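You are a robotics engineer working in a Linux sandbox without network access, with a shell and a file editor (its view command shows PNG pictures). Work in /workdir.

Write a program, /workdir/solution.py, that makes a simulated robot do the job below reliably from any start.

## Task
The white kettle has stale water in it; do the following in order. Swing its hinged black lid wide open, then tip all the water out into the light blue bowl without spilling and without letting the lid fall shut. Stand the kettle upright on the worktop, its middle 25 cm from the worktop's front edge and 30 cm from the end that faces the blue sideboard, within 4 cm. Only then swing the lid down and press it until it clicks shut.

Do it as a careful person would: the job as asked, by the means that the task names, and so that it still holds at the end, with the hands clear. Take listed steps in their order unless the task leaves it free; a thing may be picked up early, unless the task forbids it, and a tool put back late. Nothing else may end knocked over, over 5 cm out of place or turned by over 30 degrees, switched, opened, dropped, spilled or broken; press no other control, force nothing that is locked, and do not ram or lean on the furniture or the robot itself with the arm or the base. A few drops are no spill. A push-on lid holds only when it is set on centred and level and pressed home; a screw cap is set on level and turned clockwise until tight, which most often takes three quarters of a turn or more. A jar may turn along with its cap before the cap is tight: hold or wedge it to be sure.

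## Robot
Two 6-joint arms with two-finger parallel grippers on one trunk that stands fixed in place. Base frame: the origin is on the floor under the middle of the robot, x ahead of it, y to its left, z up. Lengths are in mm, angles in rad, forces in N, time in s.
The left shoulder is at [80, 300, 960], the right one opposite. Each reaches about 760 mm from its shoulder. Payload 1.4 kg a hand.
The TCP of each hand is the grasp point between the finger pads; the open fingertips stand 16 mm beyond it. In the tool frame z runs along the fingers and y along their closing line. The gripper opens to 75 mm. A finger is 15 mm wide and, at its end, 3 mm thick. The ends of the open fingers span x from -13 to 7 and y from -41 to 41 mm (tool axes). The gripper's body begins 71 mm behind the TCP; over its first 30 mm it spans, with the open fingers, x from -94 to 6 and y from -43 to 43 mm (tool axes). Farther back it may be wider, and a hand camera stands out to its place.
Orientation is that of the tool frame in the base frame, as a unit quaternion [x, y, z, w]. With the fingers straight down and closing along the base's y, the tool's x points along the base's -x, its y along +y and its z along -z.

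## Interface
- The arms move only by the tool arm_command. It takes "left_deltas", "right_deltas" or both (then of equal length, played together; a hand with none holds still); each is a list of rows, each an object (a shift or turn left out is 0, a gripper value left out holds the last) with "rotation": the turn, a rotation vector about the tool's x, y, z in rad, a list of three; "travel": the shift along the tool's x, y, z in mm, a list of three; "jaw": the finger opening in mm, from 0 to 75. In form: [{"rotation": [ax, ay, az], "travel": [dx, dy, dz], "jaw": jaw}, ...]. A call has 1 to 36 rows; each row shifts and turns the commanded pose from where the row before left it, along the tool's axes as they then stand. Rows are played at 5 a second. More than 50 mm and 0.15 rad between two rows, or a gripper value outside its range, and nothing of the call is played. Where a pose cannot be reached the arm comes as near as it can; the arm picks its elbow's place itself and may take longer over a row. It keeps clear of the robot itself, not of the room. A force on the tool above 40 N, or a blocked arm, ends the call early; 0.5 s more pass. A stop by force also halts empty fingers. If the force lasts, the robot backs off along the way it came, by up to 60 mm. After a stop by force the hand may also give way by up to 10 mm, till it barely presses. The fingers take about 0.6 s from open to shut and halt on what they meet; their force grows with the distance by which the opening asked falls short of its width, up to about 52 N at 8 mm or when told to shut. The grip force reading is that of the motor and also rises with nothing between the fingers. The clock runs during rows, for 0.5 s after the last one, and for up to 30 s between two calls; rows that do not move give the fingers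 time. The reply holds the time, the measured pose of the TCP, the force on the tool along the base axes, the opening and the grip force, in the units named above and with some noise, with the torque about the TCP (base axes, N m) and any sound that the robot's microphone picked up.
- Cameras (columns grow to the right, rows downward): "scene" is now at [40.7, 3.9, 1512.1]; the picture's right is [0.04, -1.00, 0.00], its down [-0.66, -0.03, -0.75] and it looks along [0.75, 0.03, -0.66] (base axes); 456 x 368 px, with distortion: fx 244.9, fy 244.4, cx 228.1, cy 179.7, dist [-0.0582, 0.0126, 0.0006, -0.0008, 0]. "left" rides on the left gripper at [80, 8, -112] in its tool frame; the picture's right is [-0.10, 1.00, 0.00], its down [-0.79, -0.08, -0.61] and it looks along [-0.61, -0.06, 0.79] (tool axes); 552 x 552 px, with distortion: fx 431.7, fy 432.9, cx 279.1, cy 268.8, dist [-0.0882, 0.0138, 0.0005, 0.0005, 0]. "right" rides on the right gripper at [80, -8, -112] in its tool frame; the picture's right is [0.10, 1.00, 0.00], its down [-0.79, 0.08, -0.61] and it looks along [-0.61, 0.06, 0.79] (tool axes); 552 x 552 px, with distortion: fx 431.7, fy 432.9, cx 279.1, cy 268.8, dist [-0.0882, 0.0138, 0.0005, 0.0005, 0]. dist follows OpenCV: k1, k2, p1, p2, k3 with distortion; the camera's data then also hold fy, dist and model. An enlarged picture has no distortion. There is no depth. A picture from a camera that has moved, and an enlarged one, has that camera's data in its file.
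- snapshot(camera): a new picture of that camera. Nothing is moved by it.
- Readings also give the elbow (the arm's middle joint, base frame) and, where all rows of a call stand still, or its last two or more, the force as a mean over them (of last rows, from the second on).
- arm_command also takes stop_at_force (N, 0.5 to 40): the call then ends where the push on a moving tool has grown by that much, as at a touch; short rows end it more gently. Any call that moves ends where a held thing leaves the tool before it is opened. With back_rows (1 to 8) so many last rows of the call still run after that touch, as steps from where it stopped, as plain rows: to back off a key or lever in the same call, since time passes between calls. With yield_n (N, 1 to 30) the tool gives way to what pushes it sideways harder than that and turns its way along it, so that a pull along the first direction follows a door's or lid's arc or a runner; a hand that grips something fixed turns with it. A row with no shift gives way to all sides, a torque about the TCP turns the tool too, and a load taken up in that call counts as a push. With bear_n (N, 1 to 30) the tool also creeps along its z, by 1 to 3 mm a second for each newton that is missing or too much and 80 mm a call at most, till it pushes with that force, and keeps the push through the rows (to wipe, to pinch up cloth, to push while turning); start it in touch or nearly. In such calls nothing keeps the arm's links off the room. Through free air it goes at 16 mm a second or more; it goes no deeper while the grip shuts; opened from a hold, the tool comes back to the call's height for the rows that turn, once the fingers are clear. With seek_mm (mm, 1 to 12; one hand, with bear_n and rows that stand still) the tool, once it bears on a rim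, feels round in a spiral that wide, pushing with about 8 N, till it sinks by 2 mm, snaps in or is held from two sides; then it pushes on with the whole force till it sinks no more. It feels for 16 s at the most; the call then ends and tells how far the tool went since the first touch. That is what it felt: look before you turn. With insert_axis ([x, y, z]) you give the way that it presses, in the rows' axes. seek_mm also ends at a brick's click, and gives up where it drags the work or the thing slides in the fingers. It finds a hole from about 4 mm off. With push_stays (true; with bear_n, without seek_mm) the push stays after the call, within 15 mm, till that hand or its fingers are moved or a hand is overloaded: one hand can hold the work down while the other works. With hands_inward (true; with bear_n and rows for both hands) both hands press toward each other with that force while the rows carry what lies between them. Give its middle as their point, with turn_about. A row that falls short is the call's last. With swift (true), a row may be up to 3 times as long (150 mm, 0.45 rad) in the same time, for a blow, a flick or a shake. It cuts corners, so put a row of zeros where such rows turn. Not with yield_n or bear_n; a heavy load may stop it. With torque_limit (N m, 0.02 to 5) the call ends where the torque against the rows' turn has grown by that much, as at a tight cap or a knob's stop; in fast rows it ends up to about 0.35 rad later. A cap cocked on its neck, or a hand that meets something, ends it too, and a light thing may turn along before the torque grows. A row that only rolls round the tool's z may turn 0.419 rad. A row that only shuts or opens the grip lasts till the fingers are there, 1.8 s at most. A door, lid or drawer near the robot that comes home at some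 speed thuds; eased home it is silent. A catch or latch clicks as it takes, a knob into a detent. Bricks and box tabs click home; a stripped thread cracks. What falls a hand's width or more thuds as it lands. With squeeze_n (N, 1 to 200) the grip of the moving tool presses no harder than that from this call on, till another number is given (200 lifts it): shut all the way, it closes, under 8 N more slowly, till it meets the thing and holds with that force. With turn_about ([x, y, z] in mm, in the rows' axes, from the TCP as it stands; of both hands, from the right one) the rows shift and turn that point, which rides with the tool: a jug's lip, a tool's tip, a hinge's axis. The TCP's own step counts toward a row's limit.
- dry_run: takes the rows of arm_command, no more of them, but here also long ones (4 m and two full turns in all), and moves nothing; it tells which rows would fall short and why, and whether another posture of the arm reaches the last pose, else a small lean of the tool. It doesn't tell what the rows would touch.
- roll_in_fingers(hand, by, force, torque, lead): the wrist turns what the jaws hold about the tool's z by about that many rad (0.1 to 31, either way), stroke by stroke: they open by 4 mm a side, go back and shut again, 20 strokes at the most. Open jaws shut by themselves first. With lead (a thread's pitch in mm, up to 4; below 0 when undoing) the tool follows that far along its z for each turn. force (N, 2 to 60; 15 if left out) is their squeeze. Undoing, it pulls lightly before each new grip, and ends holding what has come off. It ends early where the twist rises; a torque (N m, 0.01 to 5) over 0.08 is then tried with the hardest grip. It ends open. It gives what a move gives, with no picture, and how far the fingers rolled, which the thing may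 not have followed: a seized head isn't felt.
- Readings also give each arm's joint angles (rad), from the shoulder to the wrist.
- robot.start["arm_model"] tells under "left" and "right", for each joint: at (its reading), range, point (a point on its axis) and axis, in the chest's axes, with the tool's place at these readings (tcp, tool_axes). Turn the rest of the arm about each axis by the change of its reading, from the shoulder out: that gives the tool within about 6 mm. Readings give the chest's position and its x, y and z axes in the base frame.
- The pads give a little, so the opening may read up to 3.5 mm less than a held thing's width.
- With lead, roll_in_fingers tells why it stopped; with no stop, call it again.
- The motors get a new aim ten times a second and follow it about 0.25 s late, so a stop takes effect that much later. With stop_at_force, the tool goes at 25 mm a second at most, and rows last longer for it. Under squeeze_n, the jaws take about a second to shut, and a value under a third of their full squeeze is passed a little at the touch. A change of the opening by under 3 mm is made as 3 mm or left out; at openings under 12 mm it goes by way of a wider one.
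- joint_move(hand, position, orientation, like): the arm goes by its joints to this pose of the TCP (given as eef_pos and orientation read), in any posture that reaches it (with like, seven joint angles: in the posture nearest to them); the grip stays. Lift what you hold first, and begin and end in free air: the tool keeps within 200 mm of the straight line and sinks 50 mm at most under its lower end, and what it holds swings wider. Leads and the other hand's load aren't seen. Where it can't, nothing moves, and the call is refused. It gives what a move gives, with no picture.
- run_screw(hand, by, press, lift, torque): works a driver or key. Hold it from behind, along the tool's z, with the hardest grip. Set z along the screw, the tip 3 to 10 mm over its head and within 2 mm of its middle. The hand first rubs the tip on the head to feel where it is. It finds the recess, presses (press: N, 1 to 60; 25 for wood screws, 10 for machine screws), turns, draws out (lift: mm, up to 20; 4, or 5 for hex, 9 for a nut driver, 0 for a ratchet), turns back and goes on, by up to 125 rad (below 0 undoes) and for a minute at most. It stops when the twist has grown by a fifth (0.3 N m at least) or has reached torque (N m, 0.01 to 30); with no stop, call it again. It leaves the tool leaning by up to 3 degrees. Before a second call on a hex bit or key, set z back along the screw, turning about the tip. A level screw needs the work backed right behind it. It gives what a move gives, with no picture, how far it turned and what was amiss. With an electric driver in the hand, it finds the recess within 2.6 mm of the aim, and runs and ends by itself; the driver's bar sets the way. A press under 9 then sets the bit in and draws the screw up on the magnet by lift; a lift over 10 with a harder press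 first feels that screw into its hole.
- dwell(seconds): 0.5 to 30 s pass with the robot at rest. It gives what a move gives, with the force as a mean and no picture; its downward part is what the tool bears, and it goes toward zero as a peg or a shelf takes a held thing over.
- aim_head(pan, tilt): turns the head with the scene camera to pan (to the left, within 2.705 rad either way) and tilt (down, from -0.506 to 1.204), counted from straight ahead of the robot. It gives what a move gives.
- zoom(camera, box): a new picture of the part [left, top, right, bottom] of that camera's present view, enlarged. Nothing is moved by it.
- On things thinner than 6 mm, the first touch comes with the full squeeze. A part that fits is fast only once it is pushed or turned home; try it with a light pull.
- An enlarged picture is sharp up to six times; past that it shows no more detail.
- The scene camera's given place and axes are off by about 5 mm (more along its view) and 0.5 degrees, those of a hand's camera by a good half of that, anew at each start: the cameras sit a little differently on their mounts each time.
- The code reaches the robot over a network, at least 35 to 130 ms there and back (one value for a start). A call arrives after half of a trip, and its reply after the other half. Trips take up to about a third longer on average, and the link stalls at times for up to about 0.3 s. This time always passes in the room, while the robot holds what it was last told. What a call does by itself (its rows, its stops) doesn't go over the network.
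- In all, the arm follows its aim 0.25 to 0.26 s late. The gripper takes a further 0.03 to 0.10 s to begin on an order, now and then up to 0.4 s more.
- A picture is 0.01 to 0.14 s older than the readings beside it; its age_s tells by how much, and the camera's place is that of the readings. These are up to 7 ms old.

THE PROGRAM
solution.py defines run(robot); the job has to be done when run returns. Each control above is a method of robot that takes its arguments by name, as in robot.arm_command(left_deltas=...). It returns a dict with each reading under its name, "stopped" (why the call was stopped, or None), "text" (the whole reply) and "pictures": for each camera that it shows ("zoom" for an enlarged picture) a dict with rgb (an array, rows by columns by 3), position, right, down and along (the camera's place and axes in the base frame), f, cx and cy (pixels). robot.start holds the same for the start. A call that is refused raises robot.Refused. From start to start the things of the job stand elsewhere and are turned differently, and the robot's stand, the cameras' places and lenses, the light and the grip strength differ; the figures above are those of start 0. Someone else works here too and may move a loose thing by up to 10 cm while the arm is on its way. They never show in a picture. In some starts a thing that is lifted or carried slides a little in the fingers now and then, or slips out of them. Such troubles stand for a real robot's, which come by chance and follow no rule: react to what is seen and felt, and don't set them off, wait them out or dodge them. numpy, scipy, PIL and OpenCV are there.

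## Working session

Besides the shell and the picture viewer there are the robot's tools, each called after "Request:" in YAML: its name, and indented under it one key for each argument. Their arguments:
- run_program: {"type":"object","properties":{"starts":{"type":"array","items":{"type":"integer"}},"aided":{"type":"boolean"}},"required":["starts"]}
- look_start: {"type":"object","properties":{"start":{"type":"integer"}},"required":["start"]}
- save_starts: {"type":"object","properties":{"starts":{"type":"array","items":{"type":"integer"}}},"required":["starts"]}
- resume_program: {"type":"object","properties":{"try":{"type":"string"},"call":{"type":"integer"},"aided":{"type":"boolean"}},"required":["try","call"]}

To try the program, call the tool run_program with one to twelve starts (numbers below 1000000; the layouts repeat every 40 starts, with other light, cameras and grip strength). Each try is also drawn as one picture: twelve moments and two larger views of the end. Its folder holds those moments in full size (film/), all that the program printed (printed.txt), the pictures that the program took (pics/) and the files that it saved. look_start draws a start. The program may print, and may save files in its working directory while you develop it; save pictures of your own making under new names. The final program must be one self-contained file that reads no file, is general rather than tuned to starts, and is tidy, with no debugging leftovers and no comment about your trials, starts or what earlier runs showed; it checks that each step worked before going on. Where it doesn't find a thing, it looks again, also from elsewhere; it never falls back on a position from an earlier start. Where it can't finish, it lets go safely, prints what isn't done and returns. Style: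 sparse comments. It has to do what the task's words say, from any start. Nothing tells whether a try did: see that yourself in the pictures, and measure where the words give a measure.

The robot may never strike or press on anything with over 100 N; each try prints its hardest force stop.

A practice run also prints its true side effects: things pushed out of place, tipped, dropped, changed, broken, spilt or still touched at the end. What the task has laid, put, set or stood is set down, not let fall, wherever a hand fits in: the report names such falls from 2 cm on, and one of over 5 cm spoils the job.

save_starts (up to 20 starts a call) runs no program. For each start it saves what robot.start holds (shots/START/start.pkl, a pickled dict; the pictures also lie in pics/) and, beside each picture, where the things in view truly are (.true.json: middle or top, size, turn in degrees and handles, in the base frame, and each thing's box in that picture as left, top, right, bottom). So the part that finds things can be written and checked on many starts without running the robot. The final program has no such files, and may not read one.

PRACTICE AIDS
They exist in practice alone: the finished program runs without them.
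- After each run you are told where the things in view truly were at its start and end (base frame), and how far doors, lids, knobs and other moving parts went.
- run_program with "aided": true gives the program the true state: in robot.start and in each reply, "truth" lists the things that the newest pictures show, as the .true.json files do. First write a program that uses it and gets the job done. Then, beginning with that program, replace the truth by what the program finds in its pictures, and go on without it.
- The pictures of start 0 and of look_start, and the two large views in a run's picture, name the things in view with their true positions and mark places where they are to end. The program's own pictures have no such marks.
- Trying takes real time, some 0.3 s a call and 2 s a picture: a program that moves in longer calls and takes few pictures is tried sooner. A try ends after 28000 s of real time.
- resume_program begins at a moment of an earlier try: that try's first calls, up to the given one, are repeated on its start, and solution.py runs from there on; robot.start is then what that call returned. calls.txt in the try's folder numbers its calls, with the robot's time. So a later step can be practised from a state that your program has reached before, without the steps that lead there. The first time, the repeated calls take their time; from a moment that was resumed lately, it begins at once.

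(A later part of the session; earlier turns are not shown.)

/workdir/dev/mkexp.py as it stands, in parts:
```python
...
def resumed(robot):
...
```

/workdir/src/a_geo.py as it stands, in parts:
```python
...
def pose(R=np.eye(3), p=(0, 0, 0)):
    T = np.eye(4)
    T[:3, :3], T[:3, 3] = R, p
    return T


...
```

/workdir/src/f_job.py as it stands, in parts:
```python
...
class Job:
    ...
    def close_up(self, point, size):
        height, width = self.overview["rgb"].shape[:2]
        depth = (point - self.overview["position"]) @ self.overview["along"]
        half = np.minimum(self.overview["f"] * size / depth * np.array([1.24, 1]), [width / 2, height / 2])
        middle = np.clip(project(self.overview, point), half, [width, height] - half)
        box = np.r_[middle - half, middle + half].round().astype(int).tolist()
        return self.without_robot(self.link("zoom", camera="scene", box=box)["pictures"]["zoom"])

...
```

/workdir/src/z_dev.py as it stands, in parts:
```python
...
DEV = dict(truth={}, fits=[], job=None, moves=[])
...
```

Request:
run_program:
  starts: [0,13,3]
  aided: true

```text
start 0: the program ran to its end; ended at 505 s after 456 calls; force stops 0; side effects: none; picture: runs/028_start0/film.png
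truly, at the start (base frame, mm): kettle lid middle [585.0, 285.0, 1109.0], turned to -0.0 degrees (shut 0.0, open 82.0); kettle middle [613.0, 288.0, 1008.0], turned 7.0 degrees; bowl middle [549.0, -199.0, 951.0], turned 17.0 degrees; left sink counter worktop top [738.0, 73.0, 910.0], turned -90.0 degrees; kettle switch middle [648.0, 195.0, 932.0], turned to -0.0 degrees (shut 0.0, open 14.0); sink counter cupboard door middle [477.0, 128.0, 515.0], turned to 0.0 degrees (shut 0.0, open 94.0)
truly, at the end (base frame, mm): kettle lid middle [680.0, 166.0, 1109.0], turned to -0.0 degrees (shut 0.0, open 82.0); kettle middle [671.0, 140.0, 1008.0], turned -109.0 degrees; bowl middle [549.0, -199.0, 951.0], turned 17.0 degrees
truly, parts that move: kettle lid turns from 0 (shut) to 82 (open) degrees: -0 at the start, -0 to 82 on the way, -0 at the end; kettle switch turns from 0 (shut) to 14 (open) degrees: -0 at the start, -0 to -0 on the way, 0 at the end; sink counter cupboard door turns from 0 (shut) to 94 (open) degrees: 0 at the start, 0 to 0 on the way, 0 at the end; spray bottle trigger turns from 0 (shut) to 20 (open) degrees: -0 at the start, -0 to -0 on the way, -0 at the end; tap spout turns from 0 (shut) to 60 (open) degrees: 0 at the start, 0 to 0 on the way, 0 at the end
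60 l 33r p[ 680  182 1156] e[-1  4  8][ 0 -1  0] ld0.00 lag12 F[-7  1  0] w19.8
   #432 t463 l 4r p[ 681  178 1161] e[ 0  0 12][ 0 -3 -1] ld-0.30 lag57 F[0 0 0] w0.0 heard: click stopped in row 4 (left hand): the held thing left the tool; the commanded pose is now the measured one
Setback: stopped in row 4 (left hand): the held thing left the tool; the commanded pose is now the measured one.
   #433 t464 l 4r p[ 681  178 1157] e[ 0  0 -4][0 1 0] ld0.00 lag4 F[ 0  0 -1] w0.0
   #434 t465 l 1r p[ 681  178 1157] e[ 0  0 -4][0 1 0] ld0.00 lag4 F[0 0 0] w47.5
   #435 t468 l 9r p[ 549  230 1148] e[ 3  0 -8][0 2 0] ld0.00 lag8 F[5 0 1] w47.5
   #436 t472 l 17r p[ 273  553 1137] e[1 0 7][1 1 0] ld0.00 lag7 F[ 1 -1 -3] w47.5
   #437 t472 l 0r p[ 272  553 1130] e[0 0 0][0 0 0] ld0.00 lag1 F[3 2 5] w47.5
  find_bowl [ 557. -194.] score 0.61 [549.0, -199.0, 951.0]
LOOK K(690,180,0 y-109 t0) lid 0 shares [0.8, 0.61, 0.6] goal [683. 169.] off 15 ready -1.14 | true (680,168,0 y-109 t0) lid -0.0
SHUT_LID 
   #440 t479 l 17r p[ 560  244 1133] e[-3  3 -2][0 1 1] ld0.00 lag5 F[-3  0 -2] w74.9
  sight shares [0.82, 0.79, 0.79] moved [-18 -19  21][ 0 -2 -2]
   #442 t483 l 4r p[ 600  207 1152] e[-3  2  1][0 0 0] ld0.00 lag4 F[-5  1 -2] w74.9
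  sight shares [0.8, 0.76, 0.74] moved [ 1  3 -2][0 0 0]
   #444 t485 l 4r p[ 639  196 1159] e[-2  2  4][0 0 0] ld0.00 lag5 F[-8  1 -2] w46.9
   #445 t487 l 7r p[ 683  178 1150] e[-1  0  1][0 0 0] ld0.00 lag6 F[-12   3  -5] w46.9
   #446 t489 l 1r p[ 684  180 1150] e[1 3 1][0 0 1] ld0.00 lag7 F[-4  1  0] w22.1
   #447 t491 l 10r p[ 681  163 1179] e[4 0 1][-1 -1  0] ld0.00 lag6 F[ 7 -1  1] w22.1
   #448 t494 l 9r p[ 684  179 1152] e[1 2 1][1 0 1] ld0.00 lag7 F[-2  1  1] w22.1
   #449 t495 l 4r p[ 684  180 1147] e[ 1  3 -4][0 1 1] ld-0.30 lag42 F[1 0 6] w22.1 heard: click
   #450 t496 l 4r p[ 684  181 1150] e[0 2 2][0 0 0] ld0.00 lag3 F[-4  0 -2] w22.1
   #451 t497 l 1r p[ 684  181 1150] e[0 2 3][0 0 0] ld0.00 lag3 F[ 0 -1  2] w46.9
   #452 t500 l 9r p[ 550  227 1144] e[ 3 -1 -4][0 1 0] ld0.00 lag5 F[ 5 -2  2] w46.9
   #453 t504 l 17r p[ 274  555 1133] e[2 2 3][ 0  0 -1] ld0.00 lag5 F[ 2 -1  2] w46.9
   #454 t505 l 0r p[ 274  555 1133] e[2 2 3][1 0 0] ld0.00 lag4 F[1 2 3] w46.9
  find_bowl [ 556. -194.] score 0.60 [549.0, -199.0, 951.0]
LOOK K(689,179,0 y-108 t0) lid 0 shares [0.8, 0.61, 0.61] goal [683. 169.] off 17 ready -1.14 | true (680,167,0 y-109 t0) lid -0.0
Done: the kettle is empty, stands on its place, and its lid has clicked shut.

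start 13: the program ran to its end; ended at 377 s after 337 calls; force stops 0; side effects: none; picture: runs/028_start13/film.png
truly, at the start (base frame, mm): kettle lid middle [632.0, 70.0, 1109.0], turned to -0.0 degrees (shut 0.0, open 82.0); kettle middle [605.0, 79.0, 1008.0], turned 162.0 degrees; bowl middle [721.0, -295.0, 951.0], turned 62.0 degrees; left sink counter worktop top [738.0, -27.0, 910.0], turned -90.0 degrees; kettle switch middle [612.0, 178.0, 932.0], turned to -0.0 degrees (shut 0.0, open 14.0)
truly, at the end (base frame, mm): kettle lid middle [684.0, 57.0, 1109.0], turned to -0.0 degrees (shut 0.0, open 82.0); kettle middle [674.0, 31.0, 1008.0], turned -110.0 degrees; bowl middle [721.0, -295.0, 951.0], turned 62.0 degrees; left sink counter worktop top [738.0, -27.0, 910.0], turned -90.0 degrees
truly, parts that move: kettle lid turns from 0 (shut) to 82 (open) degrees: -0 at the start, -0 to 82 on the way, -0 at the end; kettle switch turns from 0 (shut) to 14 (open) degrees: -0 at the start, -0 to -0 on the way, 0 at the end; spray bottle trigger turns from 0 (shut) to 20 (open) degrees: -0 at the start, -0 to -0 on the way, -0 at the end; tap spout turns from 0 (shut) to 60 (open) degrees: 0 at the start, 0 to 0 on the way, 0 at the end; tap lever turns from 0 (shut) to 40 (open) degrees: -0 at the start, -0 to -0 on the way, -0 at the end
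] w20.0 | z2 t2 ln49 lid81.8 b0 p6
   #311 t322 r 0r p[ 655  -61 1017] e[ 0  0 -2][0 1 0] ld0.28 lag30 F[-1  0 -2] w20.0 | z2 t2 ln54 lid81.8 b0 p6
   #312 t322 r 0r p[ 656  -61 1015] e[ 0  0 -2][0 0 0] ld0.19 lag21 F[ 2  2 -1] w20.0 | z2 t1 ln63 lid81.8 b0 p6
   #313 t323 r 0r p[ 656  -61 1013] e[ 0  0 -3][0 0 0] ld0.09 lag12 F[-5 -3 -2] w20.0 | z1 t1 ln69 lid81.8 b0 p6
   #314 t324 r 0r p[ 655  -61 1012] e[ 0  0 -2][0 0 0] ld0.00 lag2 F[ 1 -1  0] w20.0 | z1 t1 ln69 lid81.8 b0 p7
   #315 t326 r 4r p[ 655  -60 1012] e[0 1 0][0 0 0] ld0.00 lag1 F[1 0 0] w20.0
   #316 t327 r 1r p[ 655  -60 1012] e[0 1 0][0 0 0] ld0.00 lag1 F[0 0 0] w47.0
   #317 t329 r 9r p[ 523  -11 1026] e[ 3  2 -5][0 0 0] ld0.00 lag6 F[ 5  4 -1] w47.0
   #318 t335 r 27r p[ 275 -554 1134] e[ 2 -2  4][0 0 0] ld0.00 lag5 F[ 2 -1  1] w47.0
   #319 t336 r 0r p[ 275 -554 1133] e[ 2 -2  3][0 0 0] ld0.00 lag4 F[ 2 -1  2] w47.0
  find_bowl [ 725. -297.] score 0.50 [721.0, -295.0, 951.0]
LOOK K(686,58,0 y-111 t0) lid 82 shares [0.82, 0.78, 0.72] goal [679.  46.] off 15 ready 0.82 | true (686,57,0 y-110 t0) lid 81.7
SHUT_LID 
   #322 t345 l 28r p[ 529   35 1156] e[-1  3 -1][0 1 0] ld0.00 lag3 F[-3  3  1] w75.0
  sight shares [0.77, 0.77, 0.76] moved [ 1  0 -3][-1  1  3]
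   #324 t350 l 4r p[ 588   10 1171] e[-3  0  2][0 0 0] ld0.00 lag3 F[-3  3  0] w75.0
  sight shares [0.69, 0.68, 0.68] moved [-1  1  0][0 0 0]
   #326 t352 l 4r p[ 623   -4 1183] e[-4  1  5][0 0 0] ld0.00 lag7 F[-10   7  -2] w51.0
   #327 t354 l 7r p[ 672   -8 1186] e[0 1 0][0 0 0] ld0.00 lag7 F[-9  6 -3] w47.0
   #328 t356 l 1r p[ 672   -8 1186] e[0 1 1][0 0 0] ld0.00 lag7 F[-5  3  0] w21.8
   #329 t364 l 33r p[ 701   70 1129] e[ 5 -3 -2][-1 -1  0] ld0.00 lag5 F[-2  0  0] w21.5 heard: click
   #330 t365 l 4r p[ 701   70 1128] e[ 5 -3 -4][-1 -1  0] ld-0.30 lag44 F[0 0 2] w21.5
   #331 t367 l 4r p[ 701   70 1130] e[0 0 2][0 0 0] ld0.00 lag2 F[2 0 2] w21.5
   #332 t368 l 1r p[ 701   70 1129] e[0 0 1][0 0 0] ld0.00 lag1 F[1 0 1] w46.5
   #333 t370 l 9r p[ 560   85 1127] e[ 3  1 -5][0 1 0] ld0.00 lag6 F[ 4 -2  2] w46.5
   #334 t375 l 23r p[ 274  555 1133] e[2 2 3][0 0 0] ld0.00 lag4 F[1 0 3] w46.5
   #335 t376 l 0r p[ 274  554 1132] e[2 1 2][0 0 0] ld0.00 lag4 F[2 2 1] w46.5
  find_bowl [ 724. -297.] score 0.50 [721.0, -295.0, 951.0]
LOOK K(683,58,0 y-110 t0) lid 0 shares [0.83, 0.82, 0.59] goal [679.  46.] off 15 ready 0.82 | true (684,57,0 y-110 t0) lid -0.0
Done: the kettle is empty, stands on its place, and its lid has clicked shut.

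start 3: the program ran to its end; ended at 464 s after 424 calls; force stops 0; side effects: none; picture: runs/028_start3/film.png
truly, at the start (base frame, mm): kettle lid middle [642.0, 130.0, 1109.0], turned to -0.0 degrees (shut 0.0, open 82.0); kettle middle [661.0, 150.0, 1008.0], turned 47.0 degrees; bowl middle [781.0, -139.0, 951.0], turned -12.0 degrees; sink counter cupboard door middle [527.0, 178.0, 515.0], turned to 0.0 degrees (shut 0.0, open 94.0)
truly, at the end (base frame, mm): kettle lid middle [735.0, 211.0, 1109.0], turned to -0.0 degrees (shut 0.0, open 82.0); kettle middle [725.0, 184.0, 1008.0], turned -109.0 degrees; bowl middle [781.0, -139.0, 951.0], turned -12.0 degrees; left sink counter worktop top [788.0, 123.0, 910.0], turned -90.0 degrees
truly, parts that move: kettle lid turns from 0 (shut) to 82 (open) degrees: -0 at the start, -0 to 82 on the way, -0 at the end; sink counter cupboard door turns from 0 (shut) to 94 (open) degrees: 0 at the start, 0 to 0 on the way, 0 at the end; spray bottle trigger turns from 0 (shut) to 20 (open) degrees: -0 at the start, -0 to -0 on the way, -0 at the end; kettle switch turns from 0 (shut) to 14 (open) degrees: 0 at the start, 0 to 0 on the way, -0 at the end; tap spout turns from 0 (shut) to 60 (open) degrees: 0 at the start, 0 to 0 on the way, 0 at the end; tap lever turns from 0 (shut) to 40 (open) degrees: -0 at the start, -0 to -0 on the way, -0 at the end
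z3 t3 ln42 lid81.8 b4 p14
   #398 t414 l 0r p[ 714   90 1003] e[-2 -1 -3][1 1 0] ld0.29 lag38 F[ 3 -1 -2] w20.6 | z2 t2 ln42 lid81.8 b4 p15
   #399 t415 l 0r p[ 713   91 1002] e[-2  0 -2][1 1 0] ld0.20 lag26 F[ 4 -1  0] w20.6 | z3 t2 ln55 lid81.8 b3 p15
   #400 t416 l 0r p[ 714   90 1000] e[-1 -1 -2][1 0 0] ld0.10 lag14 F[ 3 -2  0] w20.6 | z2 t1 ln42 lid81.8 b4 p15
   #401 t416 l 0r p[714  91 998] e[-1  0 -2][ 1  0 -1] ld0.00 lag3 F[-10   3  -3] w20.6 | z1 t1 ln51 lid81.8 b3 p15
   #402 t418 l 4r p[714  90 998] e[ 0 -1  0][0 0 0] ld0.00 lag1 F[ 1 -1  0] w20.6
   #403 t419 l 1r p[713  89 998] e[-1 -1 -1][0 0 0] ld0.00 lag2 F[0 1 0] w46.6
   #404 t422 l 9r p[ 585  131 1034] e[ 4 -2 -4][0 0 0] ld0.00 lag6 F[ 5 -1  0] w46.6
   #405 t427 l 22r p[ 274  553 1130] e[2 1 0][0 0 0] ld0.00 lag2 F[3 0 2] w46.6
   #406 t427 l 0r p[ 274  553 1130] e[2 1 0][0 0 0] ld0.00 lag2 F[ 2 -1  0] w46.6
  find_bowl [ 771. -136.] score 0.42 [781.0, -139.0, 951.0]
LOOK K(729,211,0 y-111 t0) lid 82 shares [0.73, 0.73, 0.73] goal [723. 199.] off 15 ready -1.14 | true (738,209,0 y-110 t0) lid 81.9
SHUT_LID 
   #409 t435 l 24r p[ 572  188 1161] e[-1  1  3][0 0 0] ld0.00 lag4 F[0 1 1] w74.6
  sight shares [0.75, 0.75, 0.75] moved [ 5 12 -5][1 0 5]
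   #411 t440 l 4r p[ 638  173 1165] e[-1  2  2][0 0 0] ld0.00 lag3 F[-8  2 -1] w74.6
  sight shares [0.69, 0.69, 0.67] moved [-1 -4  3][1 1 0]
   #413 t442 l 4r p[ 673  156 1177] e[-1  3  3][-1  0  0] ld0.00 lag4 F[-10   3  -2] w46.6
   #414 t444 l 7r p[ 716  145 1183] e[-3 -4  1][0 0 0] ld0.00 lag5 F[-6  2 -2] w46.6
   #415 t445 l 1r p[ 716  145 1183] e[-3 -3  1][0 0 0] ld0.00 lag5 F[-8  2  1] w23.0
   #416 t452 l 33r p[ 741  226 1130] e[-3 -7 -3][1 1 0] ld0.00 lag6 F[ 0 -1  0] w23.0
   #417 t454 l 4r p[ 742  226 1126] e[-2 -7 -6][0 1 0] ld-0.30 lag41 F[ 5 -1  5] w23.0 heard: click
   #418 t455 l 4r p[ 742  226 1127] e[0 0 1][0 0 0] ld0.00 lag1 F[-3  0  1] w23.0
   #419 t456 l 1r p[ 742  226 1128] e[0 0 2][0 0 0] ld0.00 lag2 F[3 0 2] w47.0
   #420 t458 l 9r p[ 601  239 1129] e[ 3  1 -5][0 1 0] ld0.00 lag6 F[5 0 2] w47.0
   #421 t463 l 18r p[ 274  555 1133] e[1 2 3][0 0 0] ld0.00 lag4 F[ 1  0 -1] w47.0
   #422 t464 l 0r p[ 273  555 1133] e[1 2 3][0 0 0] ld0.00 lag4 F[1 2 2] w47.0
  find_bowl [ 771. -136.] score 0.42 [781.0, -139.0, 951.0]
LOOK K(726,213,0 y-110 t0) lid 0 shares [0.77, 0.76, 0.6] goal [723. 199.] off 14 ready -1.14 | true (734,211,0 y-109 t0) lid -0.0
Done: the kettle is empty, stands on its place, and its lid has clicked shut.
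```

```bash
cd /workdir && cat > dev/slip.sh <<'EOF'
#!/bin/sh
grep '| z' runs/$1/printed.txt | awk "NR%${2:-8}==0" | sed 's/.*\(#[0-9]*\).* e\(\[[^]]*\]\).* \(ld[^ ]*\).*w\([0-9.]*\).*| \(.*\)/\1 \2 \3 w\4 \5/' | paste - -
EOF
chmod +x dev/slip.sh; for s in 0 13 3; do dev/slip.sh 028_start$s 12; echo; done; grep -v '^   #' runs/028_start0/printed.txt | cut -c1-200 | sed -n '16,60p'; sed -n '/#42[5-9] /,/#433/p' runs/028_start0/printed.txt | cut -c1-170
```

```text
#78 [5 1 8] ld1.09 w20.5 z18 t1 ln10 lid81.8 b9 p13	#93 [-4  4 10] ld1.08 w20.5 z142 t1 ln-61 lid81.8 b8 p13
#106 [ 0 -1  1] ld1.12 w20.5 z141 t8 ln-31 lid81.8 b9 p13	#119 [ 0 -2 -2] ld1.13 w20.5 z142 t15 ln-31 lid81.6 b9 p14
#133 [-1 -1 10] ld1.20 w20.5 z148 t25 ln-31 lid81.5 b9 p13	#147 [ 1  0 -1] ld1.13 w20.5 z114 t33 ln-30 lid81.3 b9 p13
#161 [-1  0 -1] ld1.14 w20.5 z100 t51 ln-28 lid81.2 b6 p12	#175 [0 1 1] ld1.13 w20.5 z118 t65 ln-26 lid81.0 b4 p10
#189 [ 0  0 -1] ld1.13 w20.1 z134 t74 ln-27 lid80.9 b3 p9	#202 [-1 -1  1] ld1.13 w20.1 z157 t83 ln-28 lid80.9 b2 p9
#215 [ 1 -1 -2] ld1.13 w20.1 z171 t90 ln-28 lid80.9 b2 p9	#228 [-3  1  5] ld1.01 w20.1 z200 t98 ln-30 lid81.0 b2 p9
#241 [ 0  0 -3] ld0.97 w20.1 z210 t105 ln-29 lid81.0 b2 p9	#254 [-1  1  3] ld0.94 w20.1 z193 t97 ln-30 lid81.1 b2 p9
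#266 [ 1  1 -2] ld0.93 w20.1 z123 t72 ln-27 lid80.9 b0 p9	#279 [1 0 2] ld0.92 w20.1 z95 t49 ln-28 lid81.0 b1 p9
#292 [-1 -1  1] ld0.94 w20.1 z130 t24 ln-29 lid81.3 b1 p8	#306 [-2  0  2] ld0.93 w20.1 z134 t14 ln-26 lid81.6 b1 p8
#319 [0 0 1] ld0.91 w20.1 z128 t5 ln-30 lid81.7 b1 p9	#332 [0 0 3] ld0.89 w20.1 z63 t1 ln27 lid81.8 b0 p9
#346 [0 0 2] ld0.45 w20.1 z0 t0 ln-0 lid81.9 b0 p9	#375 [ 1 -2 -5] ld0.74 w20.8 z4 t1 ln89 lid81.8 b-0 p13
#389 [0 1 9] ld0.88 w20.8 z32 t2 ln-5 lid81.8 b0 p13	#401 [0 1 1] ld0.85 w20.8 z27 t3 ln35 lid81.8 b-0 p12
#415 [-2 -1  2] ld0.09 w20.8 z0 t0 ln-0 lid81.8 b0 p13	

#61 [4 2 2] ld1.12 w20.2 z11 t2 ln37 lid81.8 b9 p12	#76 [-1  1  8] ld1.17 w20.2 z142 t2 ln62 lid81.8 b9 p11
#89 [0 0 1] ld1.17 w20.2 z141 t8 ln-20 lid81.7 b8 p11	#102 [-1 -1  3] ld1.16 w20.2 z151 t16 ln-33 lid81.6 b8 p11
#116 [ 2  0 -2] ld1.15 w20.2 z115 t32 ln-32 lid81.4 b7 p12	#132 [0 0 2] ld1.13 w20.2 z109 t56 ln-30 lid81.1 b5 p12
#146 [ 1 -1 -2] ld1.13 w20.0 z117 t65 ln-29 lid81.0 b2 p10	#160 [-1  0  2] ld1.14 w20.0 z138 t74 ln-30 lid81.0 b-1 p8
#173 [ 2 -1 -4] ld1.11 w20.0 z155 t84 ln-29 lid80.9 b-1 p9	#186 [-1  0  2] ld1.11 w20.0 z191 t95 ln-31 lid81.0 b-1 p9
#200 [-1  0  2] ld0.98 w20.0 z223 t105 ln-31 lid81.0 b-0 p10	#213 [-5  2  9] ld0.91 w20.0 z215 t98 ln-31 lid81.1 b-0 p10
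#225 [-1  0  0] ld0.87 w20.0 z142 t73 ln-28 lid80.9 b-1 p8	#238 [ 2 -1 -8] ld0.90 w20.0 z88 t49 ln-22 lid81.0 b-1 p7
#251 [ 0  0 -2] ld0.95 w20.0 z128 t25 ln-25 lid81.3 b-1 p6	#264 [0 0 2] ld0.98 w20.0 z141 t14 ln-20 lid81.5 b-0 p5
#278 [-4 -1  7] ld0.91 w20.0 z140 t6 ln5 lid81.7 b-0 p6	#291 [-1  0  5] ld0.91 w20.0 z110 t3 ln63 lid81.8 b0 p5
#305 [-1 -1 -5] ld0.83 w20.0 z4 t3 ln46 lid81.7 b0 p6	

#80 [3 1 2] ld1.09 w20.2 z10 t3 ln45 lid81.8 b13 p11	#93 [ 1  0 -3] ld1.12 w20.3 z126 t3 ln31 lid81.8 b13 p11
#108 [-1  0  0] ld1.12 w20.3 z133 t8 ln-7 lid81.7 b12 p9	#121 [ 0 -1  4] ld1.10 w20.3 z149 t15 ln-28 lid81.6 b11 p8
#137 [0 0 2] ld1.07 w20.3 z119 t32 ln-28 lid81.4 b6 p6	#151 [ 0 -1 -7] ld1.08 w20.2 z95 t52 ln-26 lid81.1 b-3 p2
#165 [ 0 -1  0] ld1.09 w20.2 z115 t63 ln-29 lid81.0 b-5 p1	#179 [ 0 -1  0] ld1.06 w20.2 z132 t72 ln-30 lid81.0 b-8 p1
#192 [-1 -1 -1] ld1.09 w20.0 z143 t80 ln-26 lid80.9 b-14 p-0	#205 [-3  1  4] ld1.03 w19.9 z175 t90 ln-26 lid80.9 b-21 p-0
#218 [-6  1  9] ld0.91 w19.9 z216 t99 ln-32 lid81.0 b-21 p0	#231 [  7   2 -11] ld0.89 w19.9 z219 t107 ln-29 lid81.1 b-21 p1
#244 [-6  0 10] ld0.87 w19.9 z215 t95 ln-31 lid81.1 b-21 p-0	#256 [ 1  0 -2] ld0.81 w19.9 z137 t70 ln-29 lid81.0 b-20 p-2
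#269 [ 1  2 -2] ld0.85 w19.9 z95 t47 ln-26 lid81.1 b-20 p-3	#282 [ 0  0 -3] ld0.87 w19.9 z134 t24 ln-18 lid81.3 b-18 p-4
#296 [ 0 -1  3] ld0.90 w19.9 z141 t14 ln-6 lid81.5 b-17 p-4	#309 [-2 -1  4] ld0.86 w19.9 z140 t7 ln20 lid81.7 b-16 p-3
#322 [-1  0  2] ld0.89 w19.9 z85 t4 ln63 lid81.8 b-16 p-3	#336 [ 0  0 -6] ld0.54 w19.9 z3 t2 ln57 lid81.8 b-16 p-3
#364 [ 0  0 -3] ld0.63 w20.6 z2 t1 ln109 lid81.9 b4 p14	#378 [2 0 2] ld1.05 w20.6 z29 t1 ln64 lid81.8 b4 p14
#392 [-1  0  1] ld0.88 w20.6 z12 t3 ln36 lid81.8 b4 p14	

  sight shares [0.77, 0.76, 0.75] moved [ -6 -21  21][-1 -2 -2]
  sight shares [0.77, 0.77, 0.76] moved [-1  5 -3][0 0 0]
Setback: stopped in row 18 (left hand): the held thing left the tool; the commanded pose is now the measured one.
  find_bowl [ 557. -194.] score 0.61 [549.0, -199.0, 951.0]
LOOK K(558,227,0 y-87 t0) lid 82 shares [0.74, 0.74, 0.65] goal [683. 169.] off 138 ready 0.82 | true (553,214,0 y-88 t0) lid 82.0
POUR 
TAKE_UP 
  sight shares [0.78, 0.76, 0.75] moved [  3 -15  13][ 3  0 -2]
  sight shares [0.77, 0.75, 0.74] moved [ 2 -2  0][ 0  0 -1]
  watch K(560,227,0 y-84 t0) lip-bowl [ -6. 502. 197.] shares [0.56] ls 0.33 moved [-2  0  1][0 0 3] | true (555,214,0 y-85 t0) err [ 3 13  1][0 0 1] lid 81.9
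  watch K(560,223,22 y-85 t2) lip-bowl [  1. 501. 216.] shares [0.7] ls 0.60 moved [ 0  0 -7][-1  1 -1] | true (560,210,16 y-85 t2) err [ 2 11  7][1 1 0] lid 81.8
  watch K(518,206,135 y-85 t0) lip-bowl [-45. 481. 331.] shares [0.73] ls 0.69 moved [0 2 2][ 0  0 -1] | true (520,194,128 y-84 t1) err [1 9 9][1 1 0] lid 81.8
  find_bowl [ 558. -196.] score 0.53 [549.0, -199.0, 951.0]
  plan_pour [115.  30.  12. 109.] (array([1.06]), array([0.56]))
  watch K(529,20,146 y-89 t5) lip-bowl [-38. 313. 334.] shares [0.69] ls 0.56 moved [ 2 -2  6][ 1  1 -1] | true (531,9,140 y-88 t7) err [7 8 8][ 1  2 -2] lid 81.8
  watch K(542,-169,149 y-90 t12) lip-bowl [-39. 142. 326.] shares [0.83] ls 0.85 moved [-7 -5  7][ 1 -1  3] | true (542,-181,143 y-92 t13) err [-3  7  9][1 0 2] lid 81.6
  watch K(551,-357,152 y-97 t20) lip-bowl [-27. -25. 314.] shares [0.69] ls 0.75 moved [-1 -3  5][ 1 -1  0] | true (550,-367,146 y-98 t21) err [-2  7  8][1 0 1] lid 81.5
  find_bowl [ 557. -195.] score 0.78 [549.0, -199.0, 951.0]
  watch K(585,-377,127 y-97 t33) lip-bowl [-12. -16. 253.] shares [0.64] ls 0.66 moved [-6  0 -1][-1  0  2] | true (582,-388,121 y-100 t33) err [-6  9  6][0 0 3] lid 81.4
  find_bowl [ 557. -195.] score 0.76 [549.0, -199.0, 951.0]
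  plan_pour [105.  30.  12. 109.] (array([0.33]), array([0.56]))
  watch K(571,-396,100 y-116 t43) lip-bowl [ 13. -11. 195.] shares [0.71] ls 0.60 moved [ 4 -2  0][ 1  1 -2] | true (568,-406,97 y-117 t44) err [0 8 6][1 0 1] lid 81.2
  find_bowl [ 556. -194.] score 0.77 [549.0, -199.0, 951.0]
  watch K(598,-412,117 y-124 t59) lip-bowl [ 29. -10. 158.] shares [0.58] ls 0.51 moved [ 4 -2 -1][-1 -1  0] | true (587,-418,111 y-122 t59) err [8 6 6][ 0 -3  0] lid 81.1
  find_bowl [ 556. -194.] score 0.75 [549.0, -199.0, 951.0]
  watch K(596,-413,128 y-132 t69) lip-bowl [ 28.  -7. 131.] shares [0.62] ls 0.52 moved [-6  1 -2][ 0  3 -1] | true (587,-420,123 y-131 t69) err [6 7 6][ 0 -2  1] lid 81.0
  find_bowl [ 555. -194.] score 0.75 [549.0, -199.0, 951.0]
  watch K(599,-410,151 y-147 t79) lip-bowl [ 32.  -7. 120.] shares [0.69] ls 0.65 moved [-3  3  2][1 1 0] | true (591,-419,145 y-146 t79) err [6 9 6][ 0 -2  1] lid 80.9
  watch K(598,-406,174 y-162 t88) lip-bowl [ 31. -10. 111.] shares [0.8] ls 0.78 moved [-3  1  2][ 0  1 -1] | true (593,-417,170 y-164 t88) err [ 2 11  7][ 1 -1  1] lid 80.9
  plan_pour [100.  30.  12. 109.] (array([0.22]), array([0.56]))
  watch K(574,-400,202 y179 t96) lip-bowl [ 29. -15. 111.] shares [0.78] ls 0.72 moved [-4 -1  0][ 0  1 -1] | true (573,-409,198 y177 t97) err [ 0 10  6][1 0 1] lid 81.0
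  plan_pour [ 95.  30.  12. 105.] (array([0.12]), array([0.59]))
  watch K(557,-391,219 y164 t103) lip-bowl [ 28. -19. 107.] shares [0.81] ls 0.84 moved [ 0 -1  2][0 0 0] | true (557,-398,216 y162 t104) err [0 9 6][1 0 0] lid 81.0
  plan_pour [100.  30.  12. 109.] (array([0.05]), array([0.56]))
  watch K(576,-377,231 y161 t108) lip-bowl [ 31. -15. 102.] shares [0.83] ls 0.84 moved [-2  2  0][0 0 0] | true (574,-386,228 y159 t110) err [-1 11  6][1 0 1] lid 81.1
  watch K(581,-412,117 y-134 t66) lip-bowl [ 30.  -7. 132.] shares [0.67] ls 0.59 moved [ 0  3 -9][-1  1  0] | true (577,-419,110 y-133 t66) err [2 7 7][ 0 -1  0] lid 80.9
  watch K(553,-392,95 y-118 t44) lip-bowl [  8.  -7. 187.] shares [0.74] ls 0.65 moved [-4  4 -1][1 1 0] | true (553,-402,89 y-118 t44) err [ 0 10  8][0 0 0] lid 81.1
  watch K(509,-345,146 y-113 t20) lip-bowl [-29. -13. 306.] shares [0.64] ls 0.55 moved [-1  1 -2][ 0  0 -1] | true (509,-357,138 y-112 t21) err [-1  9 10][ 1 -1 -1] lid 81.4
STAND_DOWN (523,89,0 y-110 t0) 
  watch K(510,-203,143 y-112 t14) lip-bowl [-22. 110. 317.] shares [0.72] ls 0.64 moved [ 3  0 -4][-1  0 -1] | true (510,-214,136 y-110 t15) err [ 2  7 10][ 1  0 -2] lid 81.5
  watch K(519,-55,141 y-109 t7) lip-bowl [-17. 239. 327.] shares [0.76] ls 0.69 moved [-3  4 -2][-1  0  1] | true (519,-65,131 y-108 t8) err [-1  7 12][ 1 -1 -1] lid 81.7
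  watch K(524,91,136 y-109 t1) lip-bowl [ -9. 362. 332.] shares [0.74] ls 0.70 moved [-6  3 -2][ 0 -1  1] | true (525,79,124 y-109 t1) err [-6  7 14][ 1 -1  0] lid 81.8
  watch K(522,90,37 y-110 t0) lip-bowl [ -5. 359. 233.] shares [0.68] ls 0.64 moved [ 1 -1  1][0 0 0] | true (523,78,25 y-110 t2) err [-6  8 15][ 1 -1  0] lid 81.8
  watch K(524,89,16 y-110 t0) lip-bowl [ -3. 358. 212.] shares [0.74] ls 0.71 moved [ 1 -1  0][0 0 0] | true (525,76,4 y-110 t2) err [-5  8 15][ 1 -1  0] lid 81.8
  find_bowl [ 557. -194.] score 0.61 [549.0, -199.0, 951.0]
   #426 t447 l 4r p[ 568  128 1202] e[-2  4  1][0 0 0] ld0.00 lag4 F[-7  3 -3] w74.9
  sight shares [0.67, 0.67, 0.67] moved [ 1  1 -2][ 0 -1 -1]
   #428 t449 l 4r p[ 603  110 1202] e[-2  3  2][0 0 1] ld0.00 lag4 F[-7  4 -3] w46.9
   #429 t451 l 7r p[ 649   97 1201] e[-2 -2  1][0 0 0] ld0.00 lag5 F[-7  2 -2] w46.9
   #430 t453 l 1r p[ 650   97 1200] e[-1 -2  0][ 0  0 -1] ld0.00 lag4 F[ 1 -1  2] w19.8
   #431 t460 l 33r p[ 680  182 1156] e[-1  4  8][ 0 -1  0] ld0.00 lag12 F[-7  1  0] w19.8
   #432 t463 l 4r p[ 681  178 1161] e[ 0  0 12][ 0 -3 -1] ld-0.30 lag57 F[0 0 0] w0.0 heard: click stopped in row 4 (left hand): the held thing left the tool; the command
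Setback: stopped in row 4 (left hand): the held thing left the tool; the commanded pose is now the measured one.
   #433 t464 l 4r p[ 681  178 1157] e[ 0  0 -4][0 1 0] ld0.00 lag4 F[ 0  0 -1] w0.0
```

View /workdir/runs/028_start3/film.png

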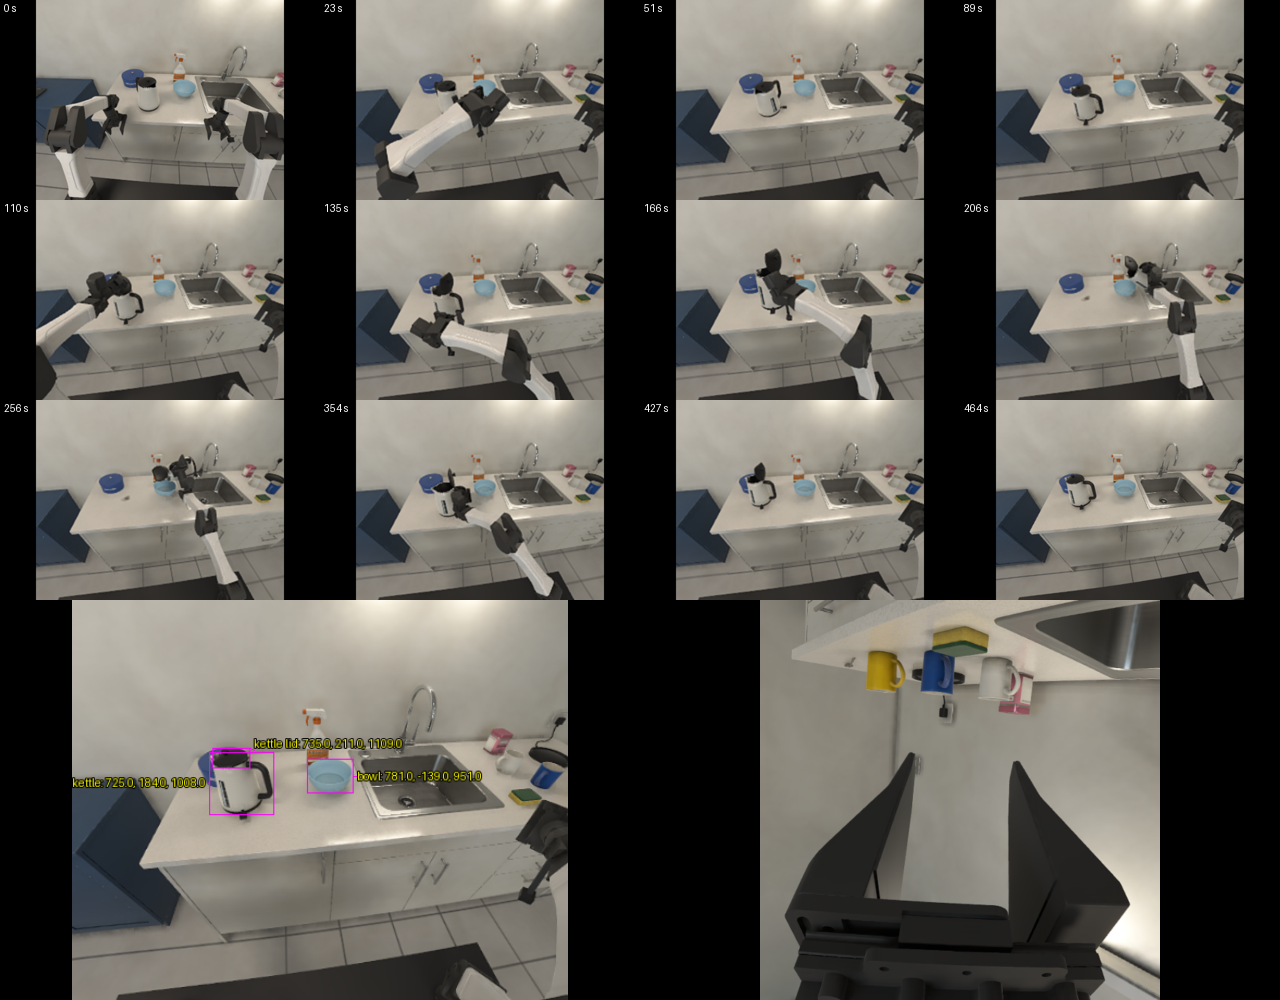

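```bash
cd /workdir && sed -n '/#11[0-9] /,/#220 /p' runs/028_start3/printed.txt | sed 's/.*\(#[0-9]* t[0-9]*\).* e\(\[[^]]*\]\).* \(ld[^ ]*\).*w\([0-9.]*\).*| \(.*\)/\1 \2 \3 w\4 \5/' | grep -v find_bowl | cut -c1-110 | sed 's/  watch.*shares/watch/' | cut -c1-75 | paste - - | column -t -s$'\t'; head -5 runs/028_start3/calls.txt; sed -n 72,76p runs/028_start3/calls.txt | cut -c1-300
```

```text
1 2.4 s arm_command
2 5.8 s arm_command
3 6.6 s joint_move
4 8.5 s arm_command
5 11.9 s arm_command
72 148.4 s joint_move
73 149.1 s joint_move
74 149.9 s joint_move
75 150.7 s joint_move
76 151.4 s joint_movebash: column: command not found
```

```bash
cd /workdir && sed -n '/#11[0-9] /,/#220 /p' runs/028_start3/printed.txt | sed 's/.*\(#[0-9]* t[0-9]*\).* e\(\[[^]]*\]\).* \(ld[^ ]*\).*w\([0-9.]*\).*| \(.*\)/\1 w\4 \5/' | grep -v find_bowl | cut -c1-110 | sed 's/  watch.*shares/watch/' | cut -c1-55 | paste - - - 
```

```text
#110 t176 w20.3 z135 t9 ln-13 lid81.7 b12 p9	#111 t177 w20.3 z134 t10 ln-13 lid81.7 b12 p9	#112 t178 w20.3 z135 t10 ln-14 lid81.7 b12 p9
#113 t178 w20.3 z146 t10 ln-21 lid81.7 b12 p9	#114 t179 w20.3 z150 t11 ln-22 lid81.7 b11 p9	#115 t180 w20.3 z144 t12 ln-20 lid81.7 b11 p8
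watch [0.68] ls 0.59 moved [ 5  5 -2][ 1  1 -1] |	#117 t181 w20.3 z145 t12 ln-23 lid81.7 b11 p9	#118 t182 w20.3 z147 t12 ln-26 lid81.7 b11 p9
#119 t183 w20.3 z147 t14 ln-26 lid81.6 b11 p8	#120 t183 w20.3 z148 t14 ln-27 lid81.6 b11 p8	#121 t184 w20.3 z149 t15 ln-28 lid81.6 b11 p8
#122 t185 w20.3 z150 t16 ln-28 lid81.6 b11 p9	#123 t186 w20.3 z148 t16 ln-28 lid81.6 b11 p8	#124 t187 w20.3 z149 t17 ln-27 lid81.6 b10 p8
#125 t187 w20.3 z149 t17 ln-29 lid81.6 b11 p8	watch [0.7] ls 0.61 moved [4 5 1][ 2  1 -1] | tru	#128 t189 w20.3 z149 t19 ln-28 lid81.6 b10 p8
#129 t189 w20.3 z154 t21 ln-32 lid81.6 b10 p9	#130 t190 w20.3 z141 t23 ln-29 lid81.5 b9 p8	#131 t191 w20.3 z138 t25 ln-29 lid81.5 b9 p8
#132 t192 w20.3 z134 t27 ln-29 lid81.5 b9 p7	#133 t192 w20.3 z130 t29 ln-28 lid81.5 b8 p7	#134 t193 w20.3 z126 t31 ln-28 lid81.4 b7 p7
watch [0.79] ls 0.72 moved [-8  7 -2][1 3 2] | tr	#137 t194 w20.3 z119 t32 ln-28 lid81.4 b6 p6	#138 t195 w20.3 z118 t35 ln-29 lid81.4 b6 p6
#139 t196 w20.3 z115 t36 ln-29 lid81.4 b5 p5	#140 t197 w20.2 z109 t38 ln-27 lid81.3 b4 p5	#141 t198 w20.2 z107 t39 ln-28 lid81.3 b3 p5
#142 t198 w20.2 z104 t41 ln-27 lid81.3 b3 p4	#143 t199 w20.2 z97 t43 ln-26 lid81.3 b2 p4	watch [0.73] ls 0.69 moved [-17  10  -7][0 5 3] | 
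#146 t200 w20.2 z92 t45 ln-27 lid81.2 b1 p4	#147 t201 w20.2 z95 t46 ln-29 lid81.2 b1 p4	#148 t202 w20.2 z99 t47 ln-30 lid81.2 b-1 p3
#149 t203 w20.2 z97 t48 ln-28 lid81.2 b-2 p3	#150 t204 w20.2 z95 t50 ln-27 lid81.2 b-2 p2	#151 t204 w20.2 z95 t52 ln-26 lid81.1 b-3 p2
#152 t205 w20.2 z96 t53 ln-27 lid81.1 b-3 p2	#153 t206 w20.2 z100 t55 ln-27 lid81.1 b-3 p2	#154 t207 w20.2 z103 t57 ln-26 lid81.1 b-4 p2
watch [0.62] ls 0.51 moved [-8  6 -6][-1  2  2] |	#157 t208 w20.2 z108 t57 ln-28 lid81.1 b-4 p2	#158 t208 w20.2 z110 t58 ln-28 lid81.1 b-4 p2
#159 t209 w20.2 z109 t59 ln-28 lid81.0 b-4 p2	#160 t210 w20.2 z109 t60 ln-29 lid81.0 b-4 p2	#161 t211 w20.2 z110 t60 ln-29 lid81.0 b-4 p2
#162 t212 w20.2 z111 t61 ln-29 lid81.0 b-4 p2	#163 t213 w20.2 z112 t62 ln-29 lid81.0 b-5 p2	#164 t213 w20.2 z114 t63 ln-29 lid81.0 b-5 p1
#165 t214 w20.2 z115 t63 ln-29 lid81.0 b-5 p1	#166 t215 w20.2 z118 t64 ln-30 lid81.0 b-5 p2	#167 t216 w20.2 z120 t65 ln-29 lid81.0 b-5 p1
#168 t216 w20.2 z120 t65 ln-29 lid81.0 b-6 p1	#169 t217 w20.2 z126 t66 ln-30 lid81.0 b-6 p1	#170 t218 w20.2 z126 t67 ln-29 lid81.0 b-6 p1
watch [0.63] ls 0.56 moved [-8  8 -3][0 3 1] | tr	#173 t219 w20.2 z131 t67 ln-30 lid81.0 b-6 p1	#174 t220 w20.2 z132 t68 ln-31 lid81.0 b-6 p1
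#175 t221 w20.2 z131 t69 ln-30 lid81.0 b-7 p1	#176 t222 w20.2 z132 t70 ln-30 lid81.0 b-7 p1	#177 t222 w20.2 z130 t71 ln-30 lid81.0 b-8 p1
#178 t223 w20.2 z131 t71 ln-30 lid81.0 b-8 p1	#179 t224 w20.2 z132 t72 ln-30 lid81.0 b-8 p1	#180 t225 w20.2 z132 t73 ln-29 lid81.0 b-8 p1
#181 t225 w20.2 z133 t73 ln-30 lid81.0 b-8 p1	#182 t226 w20.2 z133 t74 ln-29 lid81.0 b-8 p1	#183 t227 w20.2 z137 t75 ln-30 lid81.0 b-9 p1
#184 t228 w20.2 z138 t76 ln-30 lid81.0 b-8 p1	#185 t228 w20.2 z133 t77 ln-29 lid81.0 b-9 p1	#186 t229 w20.2 z135 t77 ln-29 lid80.9 b-9 p1
watch [0.61] ls 0.56 moved [-9  9 -2][1 2 1] | tr	#188 t230 w20.2 z140 t78 ln-30 lid80.9 b-8 p1	#189 t231 w20.2 z142 t79 ln-30 lid80.9 b-9 p1
#190 t232 w20.2 z143 t79 ln-31 lid80.9 b-9 p1	#191 t232 w20.2 z140 t79 ln-26 lid80.9 b-14 p-1	#192 t233 w20.0 z143 t80 ln-26 lid80.9 b-14 p-0
#193 t234 w20.0 z146 t81 ln-27 lid80.9 b-14 p-1	#194 t235 w20.0 z147 t82 ln-26 lid80.9 b-15 p-1	#195 t236 w20.0 z150 t82 ln-27 lid80.9 b-15 p-0
#196 t236 w20.0 z152 t83 ln-27 lid80.9 b-15 p-1	#197 t237 w20.0 z153 t84 ln-26 lid80.9 b-15 p-0	#198 t238 w20.0 z156 t84 ln-27 lid80.9 b-15 p-1
#199 t239 w20.0 z159 t85 ln-27 lid80.9 b-15 p-0	watch [0.6, 0.58, 0.53] ls 0.48 moved [-31   7 -1	  plan_pour [105.  30.  12. 109.] (array([0.55]), array
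#201 t243 w20.0 z157 t86 ln-27 lid80.9 b-15 p-0	#202 t244 w20.0 z166 t87 ln-29 lid80.9 b-15 p-0	#203 t244 w20.0 z171 t87 ln-30 lid80.9 b-15 p-0
#204 t245 w19.7 z171 t89 ln-26 lid80.9 b-21 p-0	#205 t246 w19.9 z175 t90 ln-26 lid80.9 b-21 p-0	#206 t247 w19.9 z177 t90 ln-26 lid80.9 b-21 p-0
#207 t247 w19.9 z180 t91 ln-26 lid80.9 b-21 p-0	#208 t248 w19.9 z183 t93 ln-26 lid80.9 b-21 p-0	#209 t249 w19.9 z176 t94 ln-25 lid80.9 b-21 p-0
#210 t250 w19.9 z181 t94 ln-25 lid80.9 b-21 p-0	#211 t250 w19.9 z183 t95 ln-26 lid80.9 b-21 p-0	#212 t251 w19.9 z185 t96 ln-26 lid80.9 b-21 p-0
#213 t252 w19.9 z187 t97 ln-26 lid80.9 b-21 p-0	watch [0.62] ls 0.61 moved [-19   2 -14][ 0  6 -1	#215 t253 w19.9 z194 t98 ln-26 lid81.0 b-21 p0
#216 t254 w19.9 z207 t98 ln-29 lid81.0 b-21 p0	#217 t255 w19.9 z220 t98 ln-31 lid81.0 b-20 p0	#218 t255 w19.9 z216 t99 ln-32 lid81.0 b-21 p0
#219 t256 w19.9 z220 t100 ln-33 lid81.0 b-21 p0	#220 t257 w19.9 z220 t100 ln-33 lid81.0 b-21 p0	
```

```bash
cd /workdir && cat > /tmp/exp19.py <<'EOF'
def run(robot):
    job=resumed(robot); arm=job.arms['left']
    r=job.link('snapshot',camera='left'); p=r['pictures']['left']
    print(r['text'][:600]); print(DEV['truth']['kettle lid'])
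    job.link('zoom',camera='left',box=[140,150,420,430])
    job.close_up(arm.pose[:3,3],90)
EOF
python3 dev/mkexp.py runs/028_start0 430 /tmp/exp19.py; grep -n -A12 'OPEN_LID' runs/028_start0/printed.txt | cut -c1-170
```

```text
28:OPEN_LID 
29-   #27 t56 l 14r p[ 419  236 1138] e[0 1 3][0 0 0] ld0.00 lag3 F[0 1 2] w74.9
30-  sight shares [0.78, 0.78, 0.74] moved [ -6 -21  21][-1 -2 -2]
31-   #29 t59 l 4r p[ 471  222 1147] e[-2  2 -4][0 1 0] ld0.00 lag5 F[-6  0 -4] w74.9
32-  sight shares [0.78, 0.76, 0.75] moved [ 2  4 -1][0 0 0]
33-   #31 t62 l 4r p[ 513  227 1153] e[-2  1 -3][0 1 0] ld0.00 lag4 F[-4  1 -1] w46.9
34-   #32 t64 l 7r p[ 560  228 1149] e[-1  0  0][0 0 0] ld0.00 lag4 F[-6  1 -3] w46.9
35-   #33 t66 l 1r p[ 561  230 1154] e[0 2 5][ 0 -1  1] ld0.00 lag4 F[-3  1  0] w18.5
36-   #34 t68 l 18r p[ 561  214 1183] e[  0  21 -13][-20  -2  -1] ld0.00 lag27 F[-1  1  0] w4.0 heard: click stopped in row 10 (left hand): the held thing left the tool; 
37-Setback: stopped in row 10 (left hand): the held thing left the tool; the commanded pose is now the measured one.
38-   #35 t70 l 4r p[ 561  214 1183] e[0 0 0][0 0 0] ld0.00 lag0 F[0 0 0] w0.0
39-   #36 t71 l 1r p[ 561  214 1183] e[0 0 0][0 0 0] ld0.00 lag0 F[0 0 0] w47.5
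40-   #37 t73 l 9r p[ 419  206 1182] e[ 3 -1  2][0 0 0] ld0.00 lag4 F[2 0 4] w47.5
--
45:OPEN_LID 
46-   #42 t84 l 14r p[ 418  235 1137] e[-2  0  3][0 0 0] ld0.00 lag3 F[0 0 2] w74.9
47-  sight shares [0.77, 0.76, 0.75] moved [ -6 -21  21][-1 -2 -2]
48-   #44 t87 l 4r p[ 471  220 1148] e[-3  0 -4][0 0 0] ld0.00 lag5 F[-4  0 -3] w74.9
49-  sight shares [0.77, 0.77, 0.76] moved [-1  5 -3][0 0 0]
50-   #46 t89 l 4r p[ 510  227 1151] e[-2  1 -3][0 1 0] ld0.00 lag4 F[-1 -1 -1] w46.9
51-   #47 t91 l 7r p[ 557  228 1148] e[0 0 0][0 0 0] ld0.00 lag3 F[-4  0 -1] w46.9
52-   #48 t93 l 1r p[ 558  230 1152] e[1 3 4][ 0 -1  1] ld0.00 lag4 F[-3  1 -1] w20.1
53-   #49 t97 l 18r p[ 559  189 1193] e[ 2 -3 -1][-1  0 -1] ld0.00 lag4 F[-3  2 -3] w19.8
54-   #50 t102 l 18r p[ 560  136 1201] e[ 1  0 -3][0 0 0] ld0.00 lag4 F[0 0 1] w0.0 stopped in row 18 (left hand): the held thing left the tool; the commanded pose is now
55-Setback: stopped in row 18 (left hand): the held thing left the tool; the commanded pose is now the measured one.
56-   #51 t104 l 4r p[ 560  136 1201] e[0 0 0][0 0 0] ld0.00 lag0 F[0 0 0] w0.0
57-   #52 t105 l 1r p[ 560  136 1201] e[0 0 0][0 0 0] ld0.00 lag0 F[ 1 -1  0] w46.9
```

Request:
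resume_program:
  try: "028_start0"
  call: 430
  aided: true

```text
start 0: the program ran to its end; ended at 453 s after 4 calls; force stops 0; side effects: kettle lid is still touched; picture: runs/029_start0/film.png
truly, at the start (base frame, mm): kettle lid middle [585.0, 285.0, 1109.0], turned to -0.0 degrees (shut 0.0, open 82.0); kettle middle [613.0, 288.0, 1008.0], turned 7.0 degrees; bowl middle [549.0, -199.0, 951.0], turned 17.0 degrees; left sink counter worktop top [738.0, 73.0, 910.0], turned -90.0 degrees; kettle switch middle [648.0, 195.0, 932.0], turned to -0.0 degrees (shut 0.0, open 14.0); sink counter cupboard door middle [477.0, 128.0, 515.0], turned to 0.0 degrees (shut 0.0, open 94.0)
truly, at the end (base frame, mm): kettle lid middle [663.0, 121.0, 1166.0], turned to 81.0 degrees (shut 0.0, open 82.0); kettle middle [670.0, 141.0, 1008.0], turned -110.0 degrees; bowl middle [549.0, -199.0, 951.0], turned 17.0 degrees; spray bottle trigger middle [849.0, 57.0, 1135.0], turned to -0.0 degrees (shut 0.0, open 20.0); kettle switch middle [571.0, 151.0, 932.0], turned to 0.0 degrees (shut 0.0, open 14.0); spray bottle middle [849.0, 21.0, 1045.0], turned -90.0 degrees; lid middle [878.0, 260.0, 998.0], turned -90.0 degrees; biscuit tin middle [878.0, 260.0, 952.0], turned -90.0 degrees
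truly, parts that move: kettle lid turns from 0 (shut) to 82 (open) degrees: -0 at the start, -0 to 82 on the way, 81 at the end; kettle switch turns from 0 (shut) to 14 (open) degrees: -0 at the start, -0 to -0 on the way, 0 at the end; sink counter cupboard door turns from 0 (shut) to 94 (open) degrees: 0 at the start, 0 to 0 on the way, 0 at the end; spray bottle trigger turns from 0 (shut) to 20 (open) degrees: -0 at the start, -0 to -0 on the way, -0 at the end; tap spout turns from 0 (shut) to 60 (open) degrees: 0 at the start, 0 to 0 on the way, 0 at the end
taken
{'name': 'kettle lid', 'centre': [663.0, 121.0, 1166.0], 'handles': [[656.0, 102.0, 1186.0]], 'moves': 'turns', 'axis': [0.94, -0.34, 0.0], 'pivot': [660.0, 113.0, 1109.0], 'now': 81.0, 'shut_open': [0.0, 82.0]}
```

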